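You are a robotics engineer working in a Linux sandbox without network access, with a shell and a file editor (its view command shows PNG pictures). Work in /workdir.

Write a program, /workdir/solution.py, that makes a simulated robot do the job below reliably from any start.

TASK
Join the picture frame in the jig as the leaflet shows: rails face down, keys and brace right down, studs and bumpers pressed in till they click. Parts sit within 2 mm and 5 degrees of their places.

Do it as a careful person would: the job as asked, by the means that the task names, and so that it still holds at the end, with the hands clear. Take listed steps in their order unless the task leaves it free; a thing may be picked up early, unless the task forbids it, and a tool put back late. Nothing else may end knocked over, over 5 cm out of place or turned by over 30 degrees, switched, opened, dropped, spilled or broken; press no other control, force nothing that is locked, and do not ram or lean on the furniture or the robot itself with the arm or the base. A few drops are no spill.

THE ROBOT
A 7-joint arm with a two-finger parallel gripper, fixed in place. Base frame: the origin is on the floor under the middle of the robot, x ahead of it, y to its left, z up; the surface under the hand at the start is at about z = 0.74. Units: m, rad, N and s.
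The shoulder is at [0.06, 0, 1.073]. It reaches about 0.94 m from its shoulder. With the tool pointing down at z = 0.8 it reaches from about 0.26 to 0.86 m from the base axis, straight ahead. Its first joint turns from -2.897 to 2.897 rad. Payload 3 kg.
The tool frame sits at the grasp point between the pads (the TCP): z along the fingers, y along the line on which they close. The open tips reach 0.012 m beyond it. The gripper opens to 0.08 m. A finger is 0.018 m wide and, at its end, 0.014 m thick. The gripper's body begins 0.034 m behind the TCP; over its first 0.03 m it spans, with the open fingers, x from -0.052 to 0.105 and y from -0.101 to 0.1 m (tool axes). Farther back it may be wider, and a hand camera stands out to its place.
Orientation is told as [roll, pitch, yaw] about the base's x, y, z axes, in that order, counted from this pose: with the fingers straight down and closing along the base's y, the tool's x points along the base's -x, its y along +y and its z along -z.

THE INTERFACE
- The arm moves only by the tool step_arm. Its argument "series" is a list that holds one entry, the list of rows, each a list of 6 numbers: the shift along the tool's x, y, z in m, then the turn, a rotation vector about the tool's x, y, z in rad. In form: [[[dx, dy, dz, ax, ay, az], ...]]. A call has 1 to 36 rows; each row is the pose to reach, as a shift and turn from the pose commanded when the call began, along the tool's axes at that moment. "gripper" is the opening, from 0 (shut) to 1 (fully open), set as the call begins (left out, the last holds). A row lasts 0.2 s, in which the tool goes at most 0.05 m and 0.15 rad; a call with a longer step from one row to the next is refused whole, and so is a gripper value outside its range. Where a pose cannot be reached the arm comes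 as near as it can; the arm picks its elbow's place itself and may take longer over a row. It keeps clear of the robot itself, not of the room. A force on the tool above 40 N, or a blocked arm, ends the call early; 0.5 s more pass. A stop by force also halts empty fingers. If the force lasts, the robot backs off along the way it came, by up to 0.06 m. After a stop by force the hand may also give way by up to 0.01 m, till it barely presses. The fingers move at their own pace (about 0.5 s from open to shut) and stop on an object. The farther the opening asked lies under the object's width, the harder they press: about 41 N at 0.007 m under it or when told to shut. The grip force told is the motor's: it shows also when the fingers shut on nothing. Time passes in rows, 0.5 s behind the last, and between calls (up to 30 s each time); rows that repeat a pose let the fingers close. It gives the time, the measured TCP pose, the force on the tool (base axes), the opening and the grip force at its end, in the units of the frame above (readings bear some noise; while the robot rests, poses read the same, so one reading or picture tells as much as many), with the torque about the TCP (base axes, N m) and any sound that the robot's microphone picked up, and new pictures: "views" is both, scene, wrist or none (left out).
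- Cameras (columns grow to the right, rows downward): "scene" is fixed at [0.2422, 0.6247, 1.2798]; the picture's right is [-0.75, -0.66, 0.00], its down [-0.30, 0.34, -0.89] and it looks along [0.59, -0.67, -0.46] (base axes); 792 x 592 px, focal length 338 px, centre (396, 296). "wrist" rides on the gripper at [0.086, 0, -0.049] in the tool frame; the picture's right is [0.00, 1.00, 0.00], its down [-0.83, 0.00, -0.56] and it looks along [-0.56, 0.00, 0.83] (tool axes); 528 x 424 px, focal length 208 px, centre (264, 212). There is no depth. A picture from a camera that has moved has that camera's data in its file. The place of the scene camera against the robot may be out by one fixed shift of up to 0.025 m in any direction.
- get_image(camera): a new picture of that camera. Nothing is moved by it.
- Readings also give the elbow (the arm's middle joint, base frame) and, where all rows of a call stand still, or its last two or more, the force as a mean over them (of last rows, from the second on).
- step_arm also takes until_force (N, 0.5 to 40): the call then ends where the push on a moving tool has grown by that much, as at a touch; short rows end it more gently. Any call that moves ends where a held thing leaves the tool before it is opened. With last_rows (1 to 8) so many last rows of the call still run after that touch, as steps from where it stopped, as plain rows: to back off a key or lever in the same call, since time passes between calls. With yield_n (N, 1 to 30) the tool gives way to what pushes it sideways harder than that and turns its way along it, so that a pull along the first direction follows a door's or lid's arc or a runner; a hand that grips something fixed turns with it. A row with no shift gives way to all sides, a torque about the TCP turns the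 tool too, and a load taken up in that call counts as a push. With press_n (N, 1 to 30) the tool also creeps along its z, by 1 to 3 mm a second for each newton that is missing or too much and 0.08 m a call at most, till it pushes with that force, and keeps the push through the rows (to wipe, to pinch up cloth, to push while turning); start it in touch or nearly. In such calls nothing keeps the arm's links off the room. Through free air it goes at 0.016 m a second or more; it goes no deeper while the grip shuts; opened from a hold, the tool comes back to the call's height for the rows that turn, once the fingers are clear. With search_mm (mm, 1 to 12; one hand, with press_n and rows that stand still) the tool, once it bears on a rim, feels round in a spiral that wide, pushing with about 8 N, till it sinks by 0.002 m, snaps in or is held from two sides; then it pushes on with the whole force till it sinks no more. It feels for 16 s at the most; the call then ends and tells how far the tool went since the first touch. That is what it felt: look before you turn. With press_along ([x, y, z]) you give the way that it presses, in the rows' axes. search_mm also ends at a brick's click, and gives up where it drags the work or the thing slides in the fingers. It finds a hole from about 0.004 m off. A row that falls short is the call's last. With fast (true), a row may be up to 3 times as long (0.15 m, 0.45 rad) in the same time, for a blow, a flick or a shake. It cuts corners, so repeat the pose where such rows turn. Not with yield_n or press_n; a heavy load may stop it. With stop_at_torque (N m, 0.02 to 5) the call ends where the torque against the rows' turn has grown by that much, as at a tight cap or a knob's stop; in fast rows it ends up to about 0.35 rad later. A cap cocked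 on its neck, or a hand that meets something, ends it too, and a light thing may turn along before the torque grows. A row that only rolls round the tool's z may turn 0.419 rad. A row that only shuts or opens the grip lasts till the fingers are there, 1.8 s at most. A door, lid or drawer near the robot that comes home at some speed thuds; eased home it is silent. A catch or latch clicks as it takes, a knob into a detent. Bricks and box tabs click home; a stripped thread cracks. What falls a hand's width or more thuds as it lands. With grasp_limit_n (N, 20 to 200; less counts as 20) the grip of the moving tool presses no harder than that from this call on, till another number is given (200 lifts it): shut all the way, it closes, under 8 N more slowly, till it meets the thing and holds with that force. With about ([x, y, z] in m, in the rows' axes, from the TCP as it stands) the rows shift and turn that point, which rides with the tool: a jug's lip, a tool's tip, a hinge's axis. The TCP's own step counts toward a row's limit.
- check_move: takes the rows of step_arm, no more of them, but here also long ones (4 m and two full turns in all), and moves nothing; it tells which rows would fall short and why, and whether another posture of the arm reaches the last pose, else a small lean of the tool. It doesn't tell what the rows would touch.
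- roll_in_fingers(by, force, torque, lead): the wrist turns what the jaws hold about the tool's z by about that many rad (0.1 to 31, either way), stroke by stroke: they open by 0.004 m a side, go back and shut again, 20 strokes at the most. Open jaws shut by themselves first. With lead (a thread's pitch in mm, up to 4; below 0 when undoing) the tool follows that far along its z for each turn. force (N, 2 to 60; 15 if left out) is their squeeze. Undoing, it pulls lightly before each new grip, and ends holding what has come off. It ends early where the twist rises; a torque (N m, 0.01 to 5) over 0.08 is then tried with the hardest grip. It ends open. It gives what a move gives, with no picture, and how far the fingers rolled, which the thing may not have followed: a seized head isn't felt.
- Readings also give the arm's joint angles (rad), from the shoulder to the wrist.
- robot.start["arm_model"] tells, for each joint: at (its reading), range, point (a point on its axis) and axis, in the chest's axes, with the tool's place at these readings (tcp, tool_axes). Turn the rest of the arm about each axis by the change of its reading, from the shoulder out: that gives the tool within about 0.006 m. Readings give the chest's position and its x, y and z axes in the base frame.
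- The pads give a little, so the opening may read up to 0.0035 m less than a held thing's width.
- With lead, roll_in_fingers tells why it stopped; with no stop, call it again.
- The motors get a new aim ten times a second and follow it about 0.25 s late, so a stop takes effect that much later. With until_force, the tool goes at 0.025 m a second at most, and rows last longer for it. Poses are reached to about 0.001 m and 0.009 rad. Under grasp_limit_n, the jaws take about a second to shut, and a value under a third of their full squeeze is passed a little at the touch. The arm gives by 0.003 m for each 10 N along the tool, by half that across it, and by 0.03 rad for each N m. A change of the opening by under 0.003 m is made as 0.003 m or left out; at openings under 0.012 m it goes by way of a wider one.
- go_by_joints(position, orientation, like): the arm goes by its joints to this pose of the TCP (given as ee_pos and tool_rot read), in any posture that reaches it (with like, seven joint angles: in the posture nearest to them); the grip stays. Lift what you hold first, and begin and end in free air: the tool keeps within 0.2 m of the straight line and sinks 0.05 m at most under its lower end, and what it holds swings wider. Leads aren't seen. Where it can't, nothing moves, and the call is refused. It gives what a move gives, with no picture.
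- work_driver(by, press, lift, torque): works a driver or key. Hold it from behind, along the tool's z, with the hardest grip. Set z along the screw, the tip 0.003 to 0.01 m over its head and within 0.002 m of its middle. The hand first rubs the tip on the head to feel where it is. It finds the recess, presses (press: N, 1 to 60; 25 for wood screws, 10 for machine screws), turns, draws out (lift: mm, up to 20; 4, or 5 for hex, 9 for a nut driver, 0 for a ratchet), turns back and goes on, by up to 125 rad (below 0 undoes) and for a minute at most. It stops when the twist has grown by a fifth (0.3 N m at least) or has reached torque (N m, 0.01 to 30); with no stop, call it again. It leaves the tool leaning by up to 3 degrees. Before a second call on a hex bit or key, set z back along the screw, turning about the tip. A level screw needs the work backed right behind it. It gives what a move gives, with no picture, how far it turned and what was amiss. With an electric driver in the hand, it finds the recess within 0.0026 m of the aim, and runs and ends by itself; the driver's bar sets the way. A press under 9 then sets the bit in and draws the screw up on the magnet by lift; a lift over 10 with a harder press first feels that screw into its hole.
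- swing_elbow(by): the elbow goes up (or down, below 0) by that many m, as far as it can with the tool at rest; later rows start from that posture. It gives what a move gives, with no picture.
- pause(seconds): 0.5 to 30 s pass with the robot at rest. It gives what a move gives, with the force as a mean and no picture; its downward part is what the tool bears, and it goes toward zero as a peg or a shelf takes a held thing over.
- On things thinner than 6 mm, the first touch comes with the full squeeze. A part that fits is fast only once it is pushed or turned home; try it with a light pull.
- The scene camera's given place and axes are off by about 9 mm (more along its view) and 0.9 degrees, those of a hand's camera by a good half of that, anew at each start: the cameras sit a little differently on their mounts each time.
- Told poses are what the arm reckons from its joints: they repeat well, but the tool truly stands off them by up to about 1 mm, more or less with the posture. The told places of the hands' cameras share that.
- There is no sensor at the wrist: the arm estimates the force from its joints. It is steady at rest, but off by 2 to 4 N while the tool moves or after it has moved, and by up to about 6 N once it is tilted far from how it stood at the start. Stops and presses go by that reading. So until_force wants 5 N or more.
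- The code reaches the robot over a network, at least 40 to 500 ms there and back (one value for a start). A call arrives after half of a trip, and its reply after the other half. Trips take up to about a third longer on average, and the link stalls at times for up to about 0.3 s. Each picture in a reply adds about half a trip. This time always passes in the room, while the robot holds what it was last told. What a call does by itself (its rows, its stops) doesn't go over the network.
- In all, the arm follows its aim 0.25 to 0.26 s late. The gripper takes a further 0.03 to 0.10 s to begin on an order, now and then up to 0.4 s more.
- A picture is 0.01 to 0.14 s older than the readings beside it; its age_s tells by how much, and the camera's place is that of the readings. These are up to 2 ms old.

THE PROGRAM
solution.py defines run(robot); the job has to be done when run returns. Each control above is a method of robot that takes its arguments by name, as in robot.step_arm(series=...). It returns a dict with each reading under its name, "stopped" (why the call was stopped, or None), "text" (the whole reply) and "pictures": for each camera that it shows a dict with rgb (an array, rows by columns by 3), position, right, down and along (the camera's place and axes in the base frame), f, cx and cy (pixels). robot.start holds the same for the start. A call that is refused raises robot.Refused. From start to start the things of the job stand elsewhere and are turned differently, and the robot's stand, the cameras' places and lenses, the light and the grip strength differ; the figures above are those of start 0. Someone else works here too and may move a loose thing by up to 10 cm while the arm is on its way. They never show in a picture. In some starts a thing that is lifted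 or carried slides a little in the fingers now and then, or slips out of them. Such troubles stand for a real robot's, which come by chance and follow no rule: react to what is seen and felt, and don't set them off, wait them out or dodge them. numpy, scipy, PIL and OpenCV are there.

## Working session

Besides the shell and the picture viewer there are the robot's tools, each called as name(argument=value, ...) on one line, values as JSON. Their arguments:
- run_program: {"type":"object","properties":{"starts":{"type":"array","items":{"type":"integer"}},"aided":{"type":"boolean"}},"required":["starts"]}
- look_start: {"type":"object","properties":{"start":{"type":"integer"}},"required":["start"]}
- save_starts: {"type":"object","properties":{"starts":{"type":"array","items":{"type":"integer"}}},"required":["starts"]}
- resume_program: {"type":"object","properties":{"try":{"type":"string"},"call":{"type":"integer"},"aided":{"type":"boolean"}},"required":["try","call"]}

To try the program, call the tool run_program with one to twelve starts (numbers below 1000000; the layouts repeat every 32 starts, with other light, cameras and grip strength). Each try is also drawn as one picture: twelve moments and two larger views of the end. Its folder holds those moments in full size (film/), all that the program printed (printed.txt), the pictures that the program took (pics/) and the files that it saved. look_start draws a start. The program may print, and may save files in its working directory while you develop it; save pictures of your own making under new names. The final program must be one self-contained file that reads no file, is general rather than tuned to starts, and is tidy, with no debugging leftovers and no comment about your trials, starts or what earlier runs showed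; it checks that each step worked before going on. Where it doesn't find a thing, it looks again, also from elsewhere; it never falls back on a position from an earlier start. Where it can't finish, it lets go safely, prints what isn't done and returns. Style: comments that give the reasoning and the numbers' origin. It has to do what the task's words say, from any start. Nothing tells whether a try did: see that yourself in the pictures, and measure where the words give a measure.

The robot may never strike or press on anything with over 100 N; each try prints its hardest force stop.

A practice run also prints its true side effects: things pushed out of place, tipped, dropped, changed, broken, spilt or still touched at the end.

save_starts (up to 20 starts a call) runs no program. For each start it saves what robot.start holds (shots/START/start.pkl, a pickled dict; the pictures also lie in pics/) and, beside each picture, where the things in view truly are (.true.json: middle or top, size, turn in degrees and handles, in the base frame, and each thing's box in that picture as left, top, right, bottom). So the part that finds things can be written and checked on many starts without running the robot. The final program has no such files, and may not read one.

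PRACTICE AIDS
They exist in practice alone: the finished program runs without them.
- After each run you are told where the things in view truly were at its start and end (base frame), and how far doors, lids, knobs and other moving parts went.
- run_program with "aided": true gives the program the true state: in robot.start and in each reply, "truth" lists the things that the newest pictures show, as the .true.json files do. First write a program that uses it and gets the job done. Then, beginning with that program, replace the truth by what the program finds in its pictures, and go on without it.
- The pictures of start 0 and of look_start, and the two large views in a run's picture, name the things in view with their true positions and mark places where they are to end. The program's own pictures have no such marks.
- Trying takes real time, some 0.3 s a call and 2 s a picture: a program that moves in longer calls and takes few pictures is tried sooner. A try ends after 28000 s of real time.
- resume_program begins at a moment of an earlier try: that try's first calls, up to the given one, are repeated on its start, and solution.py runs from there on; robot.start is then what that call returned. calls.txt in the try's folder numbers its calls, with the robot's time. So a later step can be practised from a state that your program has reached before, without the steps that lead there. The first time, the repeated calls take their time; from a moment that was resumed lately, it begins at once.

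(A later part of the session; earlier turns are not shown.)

View /tmp/m.png

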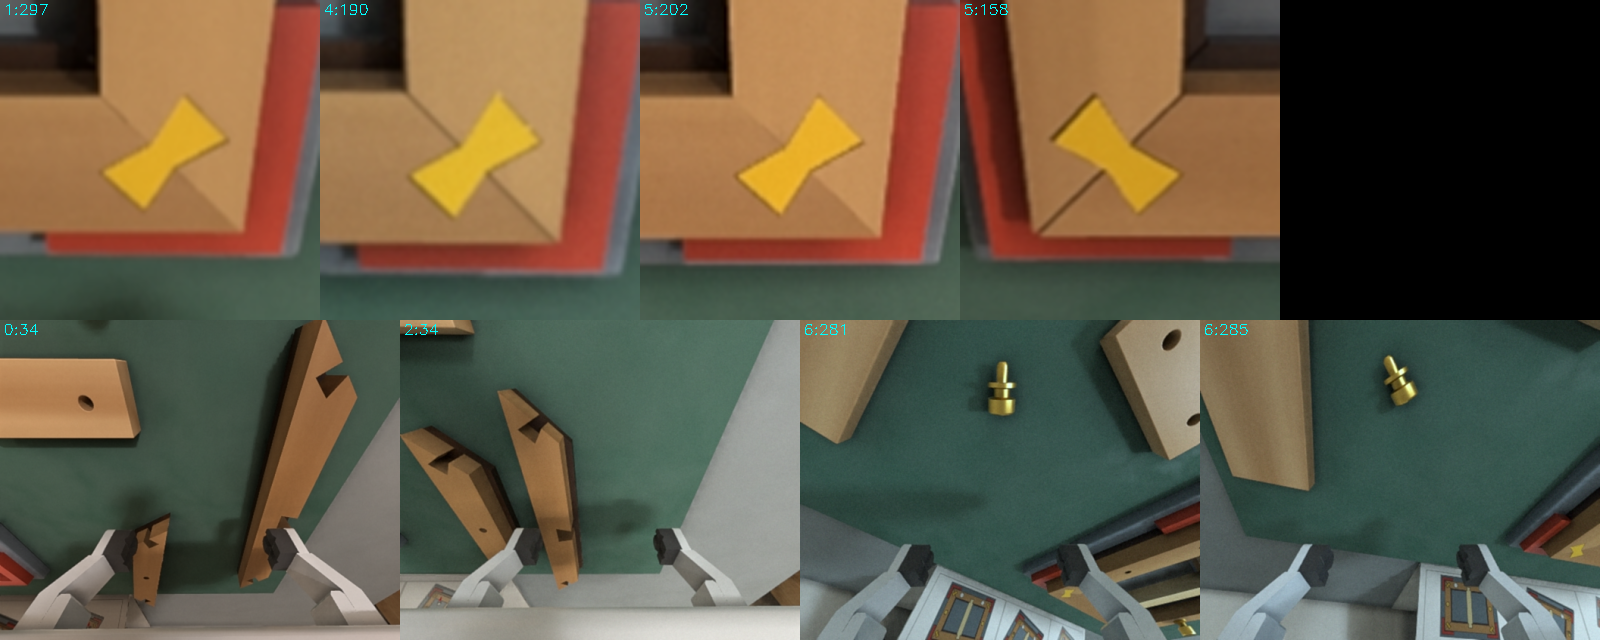

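```bash
cd /workdir; wc -l src/*.py; cat src/a_*.py src/b_*.py
```

```text
  232 src/a_shapes.py
  278 src/b_view.py
  192 src/c_arm.py
  145 src/d_jig.py
   61 src/dev.py
  274 src/e_find.py
  198 src/f_plan.py
  390 src/g_job.py
   20 src/x_collect.py
   41 src/x_touch.py
 1831 total
"""Joins the picture frame in the jig, in the leaflet's order: long rails, short rails,
keys, brace, studs, bumpers.

Lengths are in mm.  Once the jig is found, all poses are 4x4 matrices in the jig's frame:
origin under its middle on the green board, x along its long side, y away from the robot.
"""
import itertools

import cv2
import numpy as np
from scipy import ndimage, optimize
from scipy.spatial.transform import Rotation

PI = np.pi
UP = np.array([0.0, 0.0, 1.0])


# ---------------------------------------------------------------- poses

def pose(x=0.0, y=0.0, z=0.0, turn=(0.0, 0.0, 0.0)):
    T = np.eye(4)
    T[:3, :3] = cv2.Rodrigues(np.array(turn, float))[0]
    T[:3, 3] = x, y, z
    return T


def flat(x, y, z, yaw):
    return pose(x, y, z, (0, 0, yaw))


def pitched(angle):
    return pose(turn=(0, angle, 0))


def twist(T):
    """Shift and rotation vector of a pose."""
    return np.r_[T[:3, 3], Rotation.from_matrix(T[:3, :3]).as_rotvec()]


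def untwist(t):
    return pose(*t[:3], t[3:6])


inv = np.linalg.inv


def apply(T, points):
    return np.asarray(points, float) @ T[:3, :3].T + T[:3, 3]


def raised(T, dz):
    return pose(z=dz) @ T


def heading(T):
    return np.arctan2(T[1, 0], T[0, 0])


def apart(A, B):
    """Horizontal distance between two poses."""
    return np.hypot(*(A[:2, 3] - B[:2, 3]))


def wrap(angle, low=-PI):
    return (angle - low) % (2 * PI) + low


def ramp(value, zero, one):
    return np.clip((value - zero) / (one - zero), 0, 1)


# ---------------------------------------------------------------- the parts

class Shape:
    """A union of prisms (anticlockwise outline, lower z, upper z) with points along its edges."""

    def __init__(self, prisms, holes=(), spacing=1.5):
        self.prisms = [(np.array(o, float), z0, z1) for o, z0, z1 in prisms]
        self.holes = list(holes)
        self.corners = [np.vstack([np.c_[o, np.full(len(o), z)] for z in (z0, z1)])
                        for o, z0, z1 in self.prisms]
        self.vertices = np.vstack(self.corners)
        self.low, self.high = self.vertices.min(0), self.vertices.max(0)
        self.middle = np.array([0, 0, (self.low[2] + self.high[2]) / 2])
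        self.long = self.high[0] > 50
        self.round = len(self.prisms[0][0]) == len(circle(1))
        rows = []
        for k, (outline, z0, z1) in enumerate(self.prisms):
            rows += self._edge_rows(outline, z0, z1, spacing, k == 0)
        for x, y in self.holes:
            rows += [r for r in self._edge_rows(circle(HOLE_R, 16)[::-1] + (x, y), -9, 0, 9, True)
                     if r[-1]]
        # Each point has its tangent, the normals of the two faces that meet there, and the
        # way across the second face.  `rim` marks the outline of the top face.
        self.points, self.tangents, self.normal, self.other, self.across, self.rim = (
            np.array(column) for column in zip(*rows))

    @staticmethod
    def _edge_rows(outline, z0, z1, spacing, is_top):
        ring = np.c_[outline, np.zeros(len(outline))]
        sides = np.roll(ring, -1, 0) - ring
        lengths = np.linalg.norm(sides, axis=1)
        normals = np.cross(sides / lengths[:, None], UP)
        rows = []
        for i, (start, side, length) in enumerate(zip(ring, sides, lengths)):
            # Long straight sides get fewer points, so that the short ones count in a fit.
            count = int(np.clip(length / spacing - 1, 1, 6 + length / 6))
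            for s in np.arange(1, count + 1) / (count + 1):
                for z, sign in ((z1, 1), (z0, -1)):
                    rows.append((start + s * side + z * UP, side / length, sign * UP, normals[i],
                                 -sign * (z1 - z0) * UP, is_top and sign > 0))
            count = int(np.clip((z1 - z0) / spacing - 1, 1, 5))
            for s in np.arange(1, count + 1) / (count + 1):
                rows.append((start + (z0 + s * (z1 - z0)) * UP, UP, normals[i - 1], normals[i],
                             0 * UP, False))
        return rows

    def paint(self, mask, k, uv):
        """Fills the region that prism k covers, given its corners' places in the mask."""
        uv, n = np.rint(np.clip(uv, -1e4, 1e4) * 16).astype(np.int32), len(self.prisms[k][0])
        if self.round:
            faces = [cv2.convexHull(uv)]
        else:
            faces = [uv[:n], uv[n:]] + [uv[[i, (i + 1) % n, (i + 1) % n + n, i + n]] for i in range(n)]
        for face in faces:
            cv2.fillPoly(mask, [face], 255, shift=4)
        return mask

    def contains(self, points):
        found = np.zeros(points.shape[:-1], bool)
        for outline, z0, z1 in self.prisms:
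            level = (points[..., 2] > z0) & (points[..., 2] < z1)
            x, y = points[level][:, :1], points[level][:, 1:2]
            (ax, ay), (bx, by) = outline.T, np.roll(outline, 1, 0).T
            crossed = ((ay > y) != (by > y)) & (x < ax + (y - ay) * (bx - ax) / (by - ay + 1e-12))
            found[level] |= crossed.sum(1) % 2 == 1
        return found


def circle(radius, count=20):
    angles = np.arange(count) * 2 * PI / count
    return radius * np.c_[np.cos(angles), np.sin(angles)]


def oblong(length, width, x=0.0, y=0.0):
    return np.array([(1, -1), (1, 1), (-1, 1), (-1, -1)]) * (length / 2, width / 2) + (x, y)


def rail_shape(half, brace_pocket, holes):
    """Back up, y toward the middle of the frame: a back of 27 x 14 on a face of 32 x 7."""
    along, inward = np.array([-1, 1]) / 2 ** 0.5, np.array([-1, -1]) / 2 ** 0.5
    neck = np.array([half - 16, 2.5])
    right = [(half, -13.5), neck - 3.3 * along, neck - 5.83 * along + 10.3 * inward,
             neck + 5.83 * along + 10.3 * inward, neck + 3.3 * along, (half - 27, 13.5)]
    if brace_pocket:
        right += [(6.35, 13.5), (9.35, 0.7)]
    right = np.array(right)
    face = [(half, -13.5), (half - 32, 18.5), (32 - half, 18.5), (-half, -13.5)]
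    return Shape([(np.vstack([right, right[::-1] * (-1, 1)]), -14, 0), (face, -21, -14)], holes)


def corner_outline(sx, sy):
    outline = np.array([(127.4, 97.4), (75.4, 97.4), (75.4, 87.4), (117.4, 87.4), (117.4, 45.4),
                        (127.4, 45.4)]) * (sx, sy)
    return outline[::sx * sy]


# Sizes as measured in calibrated hand-camera pictures.  A part's origin is the middle of the
# face that ends up on top.
HOLE_R = 3.1
BRACE_END = np.array([(57.6, -11), (57.6, -6.05), (70.5, -9.05), (70.5, 9.05), (57.6, 6.05),
                      (57.6, 11)])
SHAPES = {
    "bottom rail": rail_shape(115, True, [(-62, 0), (62, 0)]),
    "plain rail": rail_shape(115, True, []),
    "short rail": rail_shape(85, False, [(0, 0)]),
    "key": Shape([([(10, -5.5), (10, 5.5), (0, 3), (-10, 5.5), (-10, -5.5), (0, -3)], -14, 0)]),
    "brace": Shape([(np.vstack([BRACE_END, -BRACE_END]), -14, 0)]),
    "stud": Shape([(circle(7.8), -7.8, 0), (circle(4.4), -13.3, -7.8), (circle(7.8), -16, -13.3),
                   (circle(2.8, 12), -24.6, -16)]),
    "bumper": Shape([(circle(9), -11.6, 0), (circle(2.8, 12), -20.6, -11.6)]),
}
CORNER_SIGNS = [(-1, -1), (1, -1), (1, 1), (-1, 1)]
CORNERS = [Shape([(corner_outline(*signs), 12, 21)], spacing=3) for signs in CORNER_SIGNS]

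LONG_RAILS = ("plain rail", "bottom rail")
MATERIAL = {"key": "yellow", "stud": "yellow", "bumper": "white"}

# Heights over the green board.
TABLE_Z, PLATE_Z, CORNER_Z, FRAME_Z, HOLDER_Z = -9.0, 12.0, 21.0, 33.0, 14.0
BOARD = Shape([(oblong(880, 330, 0, 20), TABLE_Z, 0)], spacing=99)
PLATE = Shape([(oblong(270, 210), 0, PLATE_Z)], spacing=99)
# The two holders for studs and bumpers, and the block for the keys.
BLOCKS = Shape([(oblong(90, 36, 235, -90), 0, HOLDER_Z), (oblong(90, 36, -240, -90), 0, HOLDER_Z),
                (oblong(60, 190, 385, -20), 0, 12)], spacing=99)
HOLDER_HOLES = [(210, -90), (260, -90), (-215, -90), (-265, -90)]
# The leaflet is a wedge behind the jig: y of its foot, half its width, its slope, its height.
LEAFLET_Y, LEAFLET_X, LEAFLET_SLOPE, LEAFLET_Z = 192.0, 210.0, 1.4, 256.0
LEAFLET = np.array([(side * LEAFLET_X, y, z) for side in (-1, 1) for y, z in
                    ((LEAFLET_Y, TABLE_Z), (390, TABLE_Z), (380, LEAFLET_Z))])


def hand_boxes(opening):
    """Lower and upper corners of boxes round the fingers, in the tool's frame."""
    boxes = []
    for side in (-1, 1):
        for x, inner, outer, z0, z1 in ((9, 0, 14.5, -6, 12.3), (10, 4, 21, -16, -6),
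                                        (10.5, 4, 27, -40, -16)):
            y0, y1 = sorted((side * (opening / 2 + inner), side * (opening / 2 + outer)))
            boxes.append(((-x, y0, z0), (x, y1, z1)))
    return np.array(boxes + [((-24, -101, -100), (24, 101, -34))], float)


def box_corners(low, high):
    return np.array(list(itertools.product(*zip(low, high))), float)


def box_points(low, high, spacing):
    """Points over the faces of a box."""
    grid = np.array(list(itertools.product(*(np.linspace(a, b, int(abs(b - a) / spacing) + 2)
                                             for a, b in zip(low, high)))))
    return grid[np.any((grid == low) | (grid == high), 1)]


FINGER = np.vstack([box_points(low, high, spacing)
                    for (low, high), spacing in zip(hand_boxes(0)[3:6], (2.5, 5, 6))])
# The gripper's body, the housing behind it, the camera and the wrist.  The sizes are those
# given, with the corners that come down first on a tilted hand.
HAND_BODY = np.vstack([box_points(*box) for box in (
    ((-24, -101, -44), (24, 101, -34), 8), ((-52, -101, -60), (-24, 101, -45), 9),
    ((60, -16, -60), (97, 16, -49), 8), ((97, -16, -75), (106, 16, -60), 8),
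    ((-55, -101, -100), (35, 101, -75), 25), ((-75, -75, -260), (75, 75, -120), 40))])


# ---------------------------------------------------------------- pictures

def camera_pose(picture):
    """The told pose of a picture's camera in the base frame."""
    u, _, v = np.linalg.svd(np.array([picture["right"], picture["down"], picture["along"]]).T)
    T = pose(*1e3 * np.array(picture["position"]))
    T[:3, :3] = u @ v
    return T


class View:
    """A picture with the pose of its camera and, for the hand's camera, of the tool."""

    def __init__(self, picture, camera, tool=None, opening=80.0, grey=None):
        self.rgb = np.asarray(picture["rgb"], np.float32)
        self.f = picture["f"]
        self.centre = np.array([picture["cx"], picture["cy"]]) - 0.5
        self.size = np.array(self.rgb.shape[1::-1])
        self.camera, self.tool, self.opening = camera, tool, opening
        self.grey = np.ones(3) if grey is None else grey
        self.load = None
        self._maps = {}

    @property
    def eye(self):
        return self.camera[:3, 3]

    def project(self, points):
        q = (points - self.eye) @ self.camera[:3, :3]
        return self.centre + self.f * q[..., :2] / np.maximum(q[..., 2:], 1.0)

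    def on_plane(self, pixel, z):
        ray = self.camera[:3, :3] @ np.r_[(pixel - self.centre) / self.f, 1]
        return self.eye + ray * (z - self.eye[2]) / min(ray[2], -1e-3)

    def sees(self, points, border=4):
        """Which points lie in the picture and are not behind the hand."""
        uv = self.project(points)
        seen = np.all((uv > border) & (uv < self.size - 1 - border), -1)
        seen &= (points - self.eye) @ self.camera[:3, 2] > 15
        if self.tool is not None:
            start = apply(inv(self.tool), self.eye)
            ray = apply(inv(self.tool), points) - start + 1e-9
            for low, high in hand_boxes(self.opening):
                a, b = (low - 1 - start) / ray, (high + 1 - start) / ray
                enter, leave = np.minimum(a, b).max(-1), np.maximum(a, b).min(-1)
                seen &= (enter > leave) | (enter > 1) | (leave < 0)
        return seen

    def silhouette(self, shape, T):
        """Mask of the picture region that a part covers."""
        mask = np.zeros(self.rgb.shape[:2], np.uint8)
        for k, corners in enumerate(shape.corners):
            corners = apply(T, corners)
            if np.any((corners - self.eye) @ self.camera[:3, 2] > 15):
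                shape.paint(mask, k, self.project(corners))
        return mask

    def clear(self):
        """Mask of the pixels that neither the hand nor what it holds covers."""
        if "clear" not in self._maps:
            mask = np.ones(self.rgb.shape[:2], np.uint8)
            if self.tool is not None:
                for low, high in hand_boxes(self.opening):
                    uv = self.project(apply(self.tool, box_corners(low - 1.5, high + 1.5)))
                    cv2.fillConvexPoly(mask, cv2.convexHull(np.int32(np.clip(uv, -1e4, 1e4))), 0)
            if self.load:
                mask[cv2.dilate(self.silhouette(*self.load), np.ones((9, 9))) > 0] = 0
            self._maps["clear"] = mask.astype(np.float32)
        return self._maps["clear"]

    def tints(self):
        """Log ratios red/green and blue/green, which shade hardly alters, and brightness."""
        if "tints" not in self._maps:
            r, g, b = cv2.split(np.log(cv2.GaussianBlur(self.rgb, (0, 0), 0.6)
                                       / np.float32(self.grey) + 6))
            self._maps["tints"] = r - g, b - g, g
        return self._maps["tints"]

    def colour(self, name):
        """How surely each pixel shows this material, from 0 to 1."""
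        if name not in self._maps:
            red, blue, light = self.tints()
            if name == "red":
                sure = ramp(red, 0.55, 0.8) * ramp(blue, -0.9, -0.6)
            elif name == "wood":
                sure = ramp(red - blue, 0.25, 0.42) * ramp(red, 0.65, 0.5) * ramp(blue, -0.9, -0.7)
            elif name == "yellow":
                sure = ramp(blue, -0.55, -0.75) * ramp(red, 0.8, 0.6)
            else:
                sure = ramp(red, -0.1, -0.03) * ramp(red - blue, 0.4, 0.28)
            self._maps[name] = np.float32(sure)
        return self._maps[name]

    def bright_spots(self):
        """White things on the grey table differ from it only in being lighter than around."""
        light = self.tints()[2]
        width = 2 * int(16 * self.f / self.eye[2]) + 1
        above = cv2.morphologyEx(light, cv2.MORPH_TOPHAT, np.ones((width, width), np.uint8))
        return np.float32(ramp(above, 0.04, 0.2)) * self.colour("white")

    def edge_distances(self):
        """For each of eight edge directions, every pixel's distance to the nearest such edge."""
        if "edges" not in self._maps:
            image = np.log(cv2.GaussianBlur(self.rgb, (0, 0), 0.9) + 25)
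            dx, dy = (cv2.Sobel(image, -1, *way, scale=1000 / 8) for way in ((1, 0), (0, 1)))
            strongest = np.argmax(dx ** 2 + dy ** 2, 2)[..., None]
            dx, dy = (np.take_along_axis(d, strongest, 2)[..., 0] for d in (dx, dy))
            edges = cv2.Canny(np.int16(dx), np.int16(dy), 13, 24, L2gradient=True) > 0
            angle = np.arctan2(dy, dx)
            self._maps["edges"] = np.array([cv2.distanceTransform(
                np.uint8(~edges | (np.abs(np.sin(angle - k * PI / 8)) > 0.42)), cv2.DIST_L2, 3)
                for k in range(8)])
        return self._maps["edges"]

    def from_above(self, image, area, z, cell):
        """An image laid out on the plane at height z over (x0, y0, x1, y1), with its valid part."""
        x, y = np.meshgrid(np.arange(area[0], area[2], cell), np.arange(area[1], area[3], cell))
        points = np.dstack([x, y, np.full(x.shape, z)])
        uv = np.float32(self.project(points))
        valid = cv2.remap(self.clear(), uv, None, cv2.INTER_NEAREST)
        valid *= (points - self.eye) @ self.camera[:3, 2] > 15
        return cv2.remap(image, uv, None, cv2.INTER_LINEAR) * valid, valid

    def edge_normals(self, points, tangents):
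        along = self.project(points + 0.1 * tangents) - self.project(points)
        return along[:, ::-1] * (1, -1) / (np.linalg.norm(along, axis=1, keepdims=True) + 1e-12)

    def visible_edges(self, shape, T, rim_only, held=False):
        """Indices of the edge points of a part that show as single clean edges."""
        local_eye = apply(inv(T), self.eye)
        ray = local_eye - shape.points
        ray /= np.linalg.norm(ray, axis=1, keepdims=True)
        first, second = (ray * shape.normal).sum(1) > 0, (ray * shape.other).sum(1) > 0
        # Where both faces show, the second must be wide enough to tell its two edges apart.
        span = np.abs((np.cross(shape.across, shape.tangents) * ray).sum(1))
        span *= self.f / np.linalg.norm(local_eye - shape.points, axis=1)
        good = (first != second) | (first & second & (span > 3.5))
        if rim_only:
            good &= shape.rim
        index = np.flatnonzero(good)
        index = index[self.sees(apply(T, shape.points[index]))]
        if self.load and not held:
            u, v = np.int32(np.rint(self.project(apply(T, shape.points[index])))).T
            index = index[self.clear()[v, u] > 0]
        if not rim_only:
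            start = shape.points[index] + 0.2 * (shape.normal[index] + shape.other[index])
            march = start[:, None] + ray[index, None] * np.array([1, 2.5, 5, 8, 12, 17, 24])[:, None]
            index = index[~shape.contains(march).any(1)]
        return index

    def find_edges(self, points, tangents, reach):
        """The strongest colour step within `reach` pixels across each projected edge point.

        Returns where it lies, the edge's normal in the picture, and a weight (0: no edge).
        """
        uv, normal = self.project(points), self.edge_normals(points, tangents)
        along = normal[:, ::-1] * (-1, 1)
        steps = np.arange(-reach - 1.5, reach + 1.51, 0.25)
        line = uv[:, None] + steps[:, None] * normal[:, None]
        profile = sum(cv2.remap(self.rgb, np.float32(line + k * along[:, None]), None,
                                cv2.INTER_CUBIC, borderMode=cv2.BORDER_REPLICATE)
                      for k in (-1, 0, 1)) / 3
        slope = 4 * np.linalg.norm(ndimage.gaussian_filter1d(profile, 2.0, axis=1, order=1), axis=2)
        peak = (slope >= np.roll(slope, 1, 1)) & (slope >= np.roll(slope, -1, 1))
        peak &= np.abs(steps) <= reach
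        best = np.argmax(peak * slope * np.exp(-0.5 * (steps / reach) ** 2), 1).clip(1, len(steps) - 2)
        row = np.arange(len(best))
        a, b, c = slope[row, best - 1], slope[row, best], slope[row, best + 1]
        offset = steps[best] + 0.125 * (a - c) / np.minimum(a - 2 * b + c, -1e-6)
        contrast = b / (profile[row, best].max(1) + 30)
        weight = peak[row, best] * ramp(contrast, 0.025, 0.08)
        return uv + offset[:, None] * normal, normal, weight


def settle(misfit, weight, start, spread, scale, rounds=4):
    """Gauss-Newton on misfit(x), in pixels, heedless of points far more than `scale` off.

    `spread` tells how far each unknown may be expected to lie from zero.
    """
    x = start.copy()
    for _ in range(rounds):
        r = misfit(x)
        steps = np.minimum(spread, 1.0) * 1e-3
        J = np.array([(misfit(x + step) - r) / step.sum() for step in np.diag(steps)]).T
        # Neighbouring points share their errors, so each counts as good to one pixel only.
        w = weight / (1 + (r / scale) ** 2)
        H = J.T @ (J * w[:, None]) + np.diag(spread ** -2.0)
        x -= np.linalg.solve(H, J.T @ (w * r) + x / spread ** 2)
    return x


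def fit_edges(shape, T, views, spread, reaches=(3, 2, 1.5), rim_only=True, held=False,
              pivot=None, select=None):
    """Moves a part's pose till its edges lie on those in the views.

    `spread` is the doubt about the pose along and about the axes of `pivot`, or else the part's
    own.  Returns the pose, the share of its visible edge points that were found, and their number.
    """
    pivot = T if pivot is None else pivot
    x, spread, rest = np.zeros(6), np.array(spread, float), inv(pivot) @ T
    for reach in reaches:
        seen = []
        for view in views:
            index = view.visible_edges(shape, T, rim_only, held)
            if select is not None:
                index = index[select[index]]
            if len(index):
                seen.append((view, shape.points[index], *view.find_edges(
                    apply(T, shape.points[index]), shape.tangents[index] @ T[:3, :3].T, reach)))
        if not seen:
            return T, 0.0, 0

        def misfit(x):
            moved = pivot @ untwist(x) @ rest
            return np.concatenate([((view.project(apply(moved, points)) - uv) * normal).sum(1)
                                   for view, points, uv, normal, _ in seen])

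        weight = np.concatenate([s[-1] for s in seen])
        x = settle(misfit, weight, x, spread, reach / 3)
        T = pivot @ untwist(x) @ rest
    return T, np.mean((np.abs(misfit(x)) < 1) & (weight > 0.2)), len(weight)


def likeness(name, T, views, shifts=((0, 0, 0),), blur=1.3, held=False):
    """How well the views show a part at a pose, for each of some shifts of it: 1 at best.

    Its edges have to lie within about `blur` pixels of edges in the pictures, with its
    material inside its outline and not outside.
    """
    shape, shifts = SHAPES[name], np.array(shifts, float)
    total, count = np.zeros(len(shifts)), 20.0 / max(len(shape.points), 200) ** 0.5
    for view in views:
        index = view.visible_edges(shape, T, False, held)
        if len(index) < 3:
            continue
        points = apply(T, shape.points[index])
        normal = view.edge_normals(points, shape.tangents[index] @ T[:3, :3].T)
        uv = view.project(points + shifts[:, None])

        def pixels(offset):
            return tuple(np.int32(np.clip(uv + offset + 0.5, 0, view.size - 1)).T[::-1])

        way = np.int32(np.rint(np.arctan2(normal[:, 1], normal[:, 0]) * 8 / PI)) % 8
        fit = np.exp(-0.5 * (view.edge_distances()[(way[:, None], *pixels(0))] / blur) ** 2)
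        material, cover = view.colour(MATERIAL.get(name, "wood")), view.silhouette(shape, T)
        for offset in (2.5 * normal, -2.5 * normal):
            u, v = np.int32(np.clip(view.project(points) + offset + 0.5, 0, view.size - 1)).T
            shown, inside = material[pixels(offset)], cover[v, u, None] > 0
            # Grey table or more wood may well lie beside a part, but hardly more yellow.
            fit -= np.where(inside, 0.4 * (1 - shown), 0.4 * shown * (MATERIAL.get(name) == "yellow"))
        total += fit.sum(0)
        count += len(index)
    return total / count


def match_outline(image, valid, outlines, cell, angles, rim):
    """Best fit of outlines, surrounded by `rim` mm of something else, for every place.

    Returns the score, 1 at most, and its angle, as maps like `image`.
    """
    radius = int((max(np.linalg.norm(o, axis=1).max() for o in outlines) + rim) / cell) + 2
    signed = np.float32((image - 0.5) * valid)
    best, best_angle = np.full(image.shape, -1, np.float32), np.zeros(image.shape)
    brush = cv2.getStructuringElement(cv2.MORPH_ELLIPSE, (2 * int(rim / cell) + 1,) * 2)
    for angle in angles:
        inside = np.zeros((2 * radius + 1,) * 2, np.uint8)
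        turn = flat(0, 0, 0, angle)[:2, :2]
        cv2.fillPoly(inside, [np.int32((o @ turn.T / cell + radius) * 16) for o in outlines], 1,
                     shift=4)
        around = cv2.dilate(inside, brush) - inside
        kernel = np.float32(inside / inside.sum() - around / around.sum())
        score = cv2.filter2D(signed, -1, kernel, borderType=cv2.BORDER_CONSTANT)
        best_angle[score > best] = angle
        best = np.maximum(best, score)
    return best, best_angle
```

```bash
cd /workdir; cat src/c_*.py src/d_*.py
```

```text
# ---------------------------------------------------------------- the arm

FINGERS_DOWN = np.diag([-1.0, 1.0, -1.0, 1.0])
TIP = 12.0          # the fingertips lie this far beyond the TCP
# The last joint's range, less a margin, as the hand's heading off the arm's own direction.
YAW_RANGE = (-1.9, 3.5)
STRETCH = 713.0     # shoulder to wrist; the arm is straight at 719


class Mishap(Exception):
    """A step went wrong in a way that calls for a new look and another try."""


def hand(x, y, z, yaw, tilt=0.0):
    """Tool pose with the camera behind as seen along `yaw`; a positive tilt lifts the camera."""
    return flat(x, y, z, yaw) @ pitched(tilt) @ FINGERS_DOWN


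def yaw_of(tool):
    return np.arctan2(-tool[0, 1], tool[1, 1])


class Arm:
    """The robot's controls in the working frame."""

    def __init__(self, robot):
        self.robot, self.reply = robot, robot.start
        self.base = np.eye(4)
        self.grey = None
        self.model = {key: np.array(value) for key, value in robot.start["arm_model"].items()}
        self.chest = pose(*1e3 * np.array(robot.start["chest position"]))
        self.chest[:3, :3] = np.array(robot.start["chest axes"]).T
        # How the camera and the fingers truly sit against their told poses.
        self.mount_error, self.finger_error = np.eye(4), np.eye(4)
        self.told_mount = inv(self.tool) @ camera_pose(robot.start["pictures"]["wrist"])
        self.load = None        # the held part's shape and its pose in the tool's frame
        self.clicked = False

    @property
    def tool(self):
        T = pose(*1e3 * np.array(self.reply["ee_pos"]))
        T[:3, :3] = Rotation.from_euler("xyz", self.reply["tool_rot"]).as_matrix()
        return self.base @ T @ FINGERS_DOWN @ self.finger_error

    @property
    def shoulder(self):
        return apply(self.base @ self.chest, 1e3 * self.model["point"][0])

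    @property
    def opening(self):
        return 1e3 * self.reply["grip_width"]

    @property
    def stopped(self):
        return self.reply["stopped"] or ""

    @property
    def mount(self):
        return inv(self.finger_error) @ self.told_mount @ self.mount_error

    def view(self):
        """The hand camera's picture of the last reply, or a new one."""
        pictures = self.reply.get("pictures") or self.robot.get_image(camera="wrist")["pictures"]
        camera = self.base @ camera_pose(pictures["wrist"]) @ self.mount_error
        view = View(pictures["wrist"], camera, camera @ inv(self.mount), self.opening, self.grey)
        if self.load:
            view.load = self.load[0], view.tool @ self.load[1]
        return view

    def bearing(self, point):
        x, y = np.subtract(point[:2], self.shoulder[:2])
        return np.arctan2(y, x)

    def wrist_yaw(self, tool):
        """The hand's heading off the arm's direction, cut in the middle of what it can't reach."""
        return wrap(yaw_of(tool) - self.bearing(tool[:3, 3]), np.mean(YAW_RANGE) - PI)

    def stretch(self, tool):
        """Shoulder to wrist, which is 207 behind the TCP and 88 beside the tool's axis."""
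        way = self.shoulder - apply(tool, (0, 0, -207))
        along = way @ tool[:3, 2]
        return np.hypot(along, np.sqrt(way @ way - along ** 2) - 88)

    def joints_for(self, tool):
        """Joint angles that reach a pose with the elbow straight up, or None."""
        goal, model = inv(self.base @ self.chest) @ tool, self.model
        rest = pose(*1e3 * model["tcp"])
        rest[:3, :3] = model["tool_axes"].T
        x, y = goal[:2, 3] - 1e3 * model["point"][0, :2]
        q = np.array([np.arctan2(y, x), 0.6, 0, 1.7, 0, 1.1, -self.wrist_yaw(tool)])
        for _ in range(25):
            T, lines = np.eye(4), []
            for angle, point, axis in zip(q - model["at"], 1e3 * model["point"], model["axis"]):
                lines.append((apply(T, point), T[:3, :3] @ axis))
                T = T @ pose(*point, angle * axis) @ pose(*-point)
            T = T @ rest
            error = np.r_[(goal - T)[:3, 3] / 300, twist(goal @ inv(T))[3:]]
            if np.linalg.norm(error) < 2e-3:
                low, high = model["range"].T
                return q if np.all((q > low + 0.12) & (q < high - 0.12)) else None
            points, axes = np.array(lines).transpose(1, 0, 2)
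            J = np.c_[np.cross(axes, T[:3, 3] - points) / 300, axes].T
            J[:, 2] = 0
            step = J.T @ np.linalg.solve(J @ J.T + 1e-4 * np.eye(6), error)
            q += step * min(1, 0.4 / np.abs(step).max())
        return None

    def reaches(self, tool):
        """Within reach and, if tilted, clear of the straight wrist, where the arm follows badly."""
        q = self.joints_for(tool) if self.stretch(tool) < STRETCH else None
        return q is not None and (q[5] > 0.25 or tool[2, 2] < -0.98)

    def elbow_astray(self):
        """Straight moves let the elbow wander off, till joints run out."""
        return abs(self.reply["joint angles"][2]) > 0.35

    def raise_elbow(self):
        tool, q = self.tool, self.joints_for(self.tool)
        if q is None or not self.elbow_astray():
            return
        tool = inv(self.base) @ tool @ FINGERS_DOWN
        try:
            self.reply = self.robot.go_by_joints(
                position=(tool[:3, 3] / 1e3).tolist(), like=q.tolist(),
                orientation=Rotation.from_matrix(tool[:3, :3]).as_euler("xyz").tolist())
            note("  elbow", q, self.reply["joint angles"], self.stopped)  #D
        except self.robot.Refused as refusal:
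            note("  elbow refused", refusal)  #D
            pass

    def run(self, poses, opening=None, look=False, **options):
        """Goes through poses, one a row.  Rows count from the measured pose, which takes out
        the arm's standing error."""
        if opening is not None:
            options["gripper"] = float(np.clip(opening / 80, 0, 1))
        start, told = self.finger_error @ inv(self.tool), inv(self.finger_error)
        rows = [(twist(start @ T @ told) * (1e-3, 1e-3, 1e-3, 1, 1, 1)).tolist() for T in poses]
        try:
            self.reply = self.robot.step_arm(series=[rows], views="wrist" if look else "none", **options)
        except self.robot.Refused as refusal:
            raise Mishap(f"a move was refused: {refusal}") from refusal
        self.clicked |= any(word in str(self.reply.get("heard")) for word in ("snap", "click"))
        note("  run", len(rows), twist(poses[-1])[:3], "->", twist(self.tool)[:3], self.reply["contact_force"], round(self.opening, 1), {k: v for k, v in options.items() if k != "press_along"}, self.stopped[:50], [(k, v) for k, v in self.reply.items() if k not in STD and not k.startswith("stop")])  #D

    def line(self, start, goal, step, turn=0.13):
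        """Poses from start to goal, turning the hand the way round that its joint allows."""
        way = goal[:3, 3] - start[:3, 3]
        yaw = (self.wrist_yaw(goal) - self.wrist_yaw(start)
               + wrap(self.bearing(goal[:3, 3]) - self.bearing(start[:3, 3])))
        lean = twist(inv(flat(0, 0, 0, yaw) @ start) @ goal)[3:]
        count = int(max(np.linalg.norm(way) / step, (abs(yaw) + np.linalg.norm(lean)) / turn)) + 1
        poses = []
        for s in np.arange(1, count + 1) / count:
            T = flat(0, 0, 0, s * yaw) @ start @ pose(turn=s * lean)
            T[:3, 3] = start[:3, 3] + s * way
            poses.append(T)
        return poses

    def move(self, *goals, step=40.0, rest=0, look=False, **options):
        """Moves straight from goal to goal, `step` mm a row.  False if it was stopped."""
        poses = [self.tool]
        for goal in goals:
            poses += self.line(poses[-1], goal, step)
        # A picture may be 0.14 s older than the readings: the arm has to be at rest by then.
        poses = poses[1:] + poses[-1:] * max(rest, 2 * look)
        while poses:
            # Calls are cut so that no row turns by more than half a turn from their start.
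            turned = np.cumsum([np.linalg.norm(twist(inv(a) @ b)[3:])
                                for a, b in zip([self.tool] + poses, poses[:36])])
            count = int(np.sum(turned < 3.0))
            self.run(poses[:count], look=look and count == len(poses), **options)
            poses = poses[count:]
            if self.stopped:
                return False
        return True

    def travel(self, goal, height, **options):
        """Goes to a pose by way of a safe height of the TCP."""
        here = self.tool
        way = [raised(T, height - T[2, 3]) for T in (here, goal) if T[2, 3] < height - 1]
        return self.move(*way, goal, **options)

    def camera_at(self, x, y, z, yaw, tilt=0.0):
        """Tool pose that puts the camera at a point, or as near to it as the arm reaches."""
        tool = hand(0, 0, 0, yaw, tilt)
        tool[:3, 3] = (x, y, z) - (tool @ self.mount)[:3, 3]
        bearing = self.bearing(tool[:3, 3])
        while self.stretch(tool) > STRETCH - 12:
            tool = pose(-5 * np.cos(bearing), -5 * np.sin(bearing)) @ tool
        return tool


# ---------------------------------------------------------------- finding the jig

class Stuck(Exception):
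    """The job can't go on."""


def spot_jig(view, z):
    """The likeliest pose of the jig in a view, and its score.

    The camera may sit a centimetre off along its view, which is like another height.
    """
    return max((match_corners(view, z, dz) for dz in (-14, -7, 0, 7, 14)), key=lambda m: m[0])


def match_corners(view, z, dz):
    area, cell = (-500, -1000, 1100, 1000), 4.0
    red, valid = view.from_above(view.colour("red"), area, z + dz + CORNER_Z, cell)
    rows, columns = np.nonzero(red > 0.5)
    if len(rows) < 20:
        return 0.0, None
    r0, c0 = max(rows.min() - 60, 0), max(columns.min() - 60, 0)
    part = np.s_[r0:rows.max() + 60, c0:columns.max() + 60]
    score, angle = match_outline(red[part], valid[part], [c.prisms[0][0] for c in CORNERS],
                                 cell, np.radians(np.arange(0, 180, 3)), 16)
    row, column = np.unravel_index(score.argmax(), score.shape)
    x, y = area[0] + cell * (column + c0), area[1] + cell * (row + r0)
    # The jig looks the same from both sides; the leaflet's reader stands where the robot does.
    yaw = angle[row, column]
    return score.max(), flat(x, y, z, yaw if np.sin(np.arctan2(y, x) - yaw) > 0 else yaw + PI)


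def find_jig(arm):
    """Sets the working frame on the jig, to a few mm."""
    z = 740 - TABLE_Z
    scene = arm.robot.start["pictures"]["scene"]
    guesses = [spot_jig(view, z) for view in (arm.view(), View(scene, camera_pose(scene)))]
    spots = [T[:2, 3] for score, T in sorted(guesses, key=lambda g: -g[0]) if score > 0.15]
    spots += [640 * np.array([np.cos(a), np.sin(a)]) for a in (0, 0.7, -0.7, 1.4, -1.4)]
    for _ in range(10):
        if not spots:
            break
        spot = spots.pop(0)
        bearing = arm.bearing(spot)
        x, y = spot - 110 * np.array([np.cos(bearing), np.sin(bearing)])
        arm.travel(arm.camera_at(x, y, z + 290, bearing), z + 200, look=True, opening=80)
        score, T = spot_jig(arm.view(), z)
        note("jig", [g[0] for g in guesses], score)  #D
        if score > 0.2 and np.hypot(*(T[:2, 3] - spot)) > 80:
            spots.insert(0, T[:2, 3])
        elif score > 0.4:
            arm.base = inv(T)
            return
    raise Stuck("the jig is not to be seen")


def calibrate(arm):
    """Finds the jig's exact pose and the camera's true seat from views of the red corners.

    Turning the hand between views shows the camera's sideways error, tilting it the rest.
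    """
    views = []
    for x, y, z, yaw, tilt in ((0, -90, 235, 0, 0), (0, -20, 165, 0, 0.45), (-50, -60, 125, -0.8, 0),
                               (-120, -60, 110, -1.3, 0), (-50, -110, 110, 0.4, -0.2),
                               (50, -110, 110, -0.4, 0), (120, -60, 110, 1.3, 0), (50, -20, 150, 1.3, 0.4)):
        arm.travel(arm.camera_at(x, y, z, PI / 2 + yaw, tilt), 75, look=True)
        views.append(arm.view())
    if not solve_calibration(arm, views):
        return False
    locate_fingers(arm, views)
    return True


def locate_fingers(arm, views):
    """The fingers stand off their told place by a millimetre, as the open pads' edges show."""
    # On each pad: its joint with the finger, its front edge at the tip and its rear edge.
    edges = [((9, 49.2, z), (0, 0, 1)) for z in range(-3, 8, 2)]
    edges += [((x, y, z), (0, 1, 0)) for x, z in ((9, 9.33), (-9, -5.36)) for y in range(42, 47)]
    points, tangents = np.array(edges, float).transpose(1, 0, 2)
    points, tangents = np.vstack([points, points * (1, -1, 1)]), np.vstack([tangents, tangents])
    for view in views:
        view.camera = arm.mount
    shift = np.zeros(3)
    for reach in (5, 3, 2, 1.5):
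        uv, normal, weight = map(np.array, zip(*(view.find_edges(points + shift, tangents, reach)
                                                 for view in views)))
        shift = settle(lambda x: ((views[0].project(points + x) - uv) * normal).sum(2).ravel(),
                       weight.ravel(), shift, np.ones(3), reach / 3)
    arm.finger_error = arm.finger_error @ pose(*shift)
    note("fingers", shift)  #D


def solve_calibration(arm, views):
    told = [view.camera @ inv(arm.mount_error) for view in views]
    # Unknowns: the camera's shift and turn on its mount, the jig's shift and turn, and how far
    # blur makes red spread beyond an outline.
    spread = np.array([6, 6, 6, 0.015, 0.015, 0.015, 20, 20, 10, 0.003, 0.003, 0.1, 0.3])
    x = np.zeros(13)

    def set_cameras(x):
        for view, camera in zip(views, told):
            view.camera = inv(untwist(x[6:])) @ camera @ untwist(x)

    for count, reach in ((1, 8), (1, 4), (2, 8), (2, 4), (99, 16), (99, 10), (99, 5), (99, 3), (99, 2), (99, 1.5)):
        set_cameras(x)
        seen = []
        for view in views[:count]:
            for corner in CORNERS:
                index = view.visible_edges(corner, np.eye(4), True)
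                # The inner faces are bevelled, and while the fit is coarse only outlines
                # against the background can be told from their neighbours.
                outer = (np.abs(corner.points[index, :2]) > (120, 90)).any(1)
                end = (np.abs(corner.points[index, :2]) < (75.5, 45.5)).any(1)
                hidden = ((view.eye - corner.points[index]) * corner.other[index]).sum(1) < 0
                keep = (outer | end) & (hidden | (reach < 2.5))
                if keep.any():
                    points = corner.points[index[keep]]
                    uv, normal, weight = view.find_edges(points, corner.tangents[index[keep]], reach)
                    out = view.project(points + corner.other[index[keep]]) - view.project(points)
                    normal *= np.sign((out * normal).sum(1, keepdims=True))
                    if reach > 2.5:
                        red = [cv2.remap(view.colour("red"), np.float32(uv + k * normal)[None], None,
                                         cv2.INTER_LINEAR)[0] for k in (-2, 2)]
                        weight *= red[0] > red[1] + 0.3
                    seen.append((view, points, uv, normal, hidden[keep], weight))
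        if not seen:
            return False

        def misfit(x):
            set_cameras(x)
            return np.concatenate([((view.project(points) - uv) * normal).sum(1) + x[12] * hidden
                                   for view, points, uv, normal, hidden, _ in seen])

        weight = np.concatenate([s[-1] for s in seen])
        x = settle(misfit, weight, x, spread, reach / 3)
    found = np.mean((np.abs(misfit(x)) < 1) & (weight > 0.2))
    arm.mount_error = untwist(x)
    arm.base = inv(untwist(x[6:])) @ arm.base
    plate = np.array([(px, py, PLATE_Z) for px in range(-60, 61, 10) for py in range(-40, 41, 10)])
    u, v = np.int32(views[0].project(plate)).T
    grey = np.median(views[0].rgb[v, u], 0)
    arm.grey = grey / grey[1]
    note("calib", x[:3], np.degrees(x[3:6]), "jig", twist(inv(arm.base))[:3], np.degrees(twist(inv(arm.base))[3:]), "bias", x[12], "found", found, len(weight), "rms", 1.48 * np.median(np.abs(misfit(x))), "grey", grey)  #D
    return found > 0.6
```

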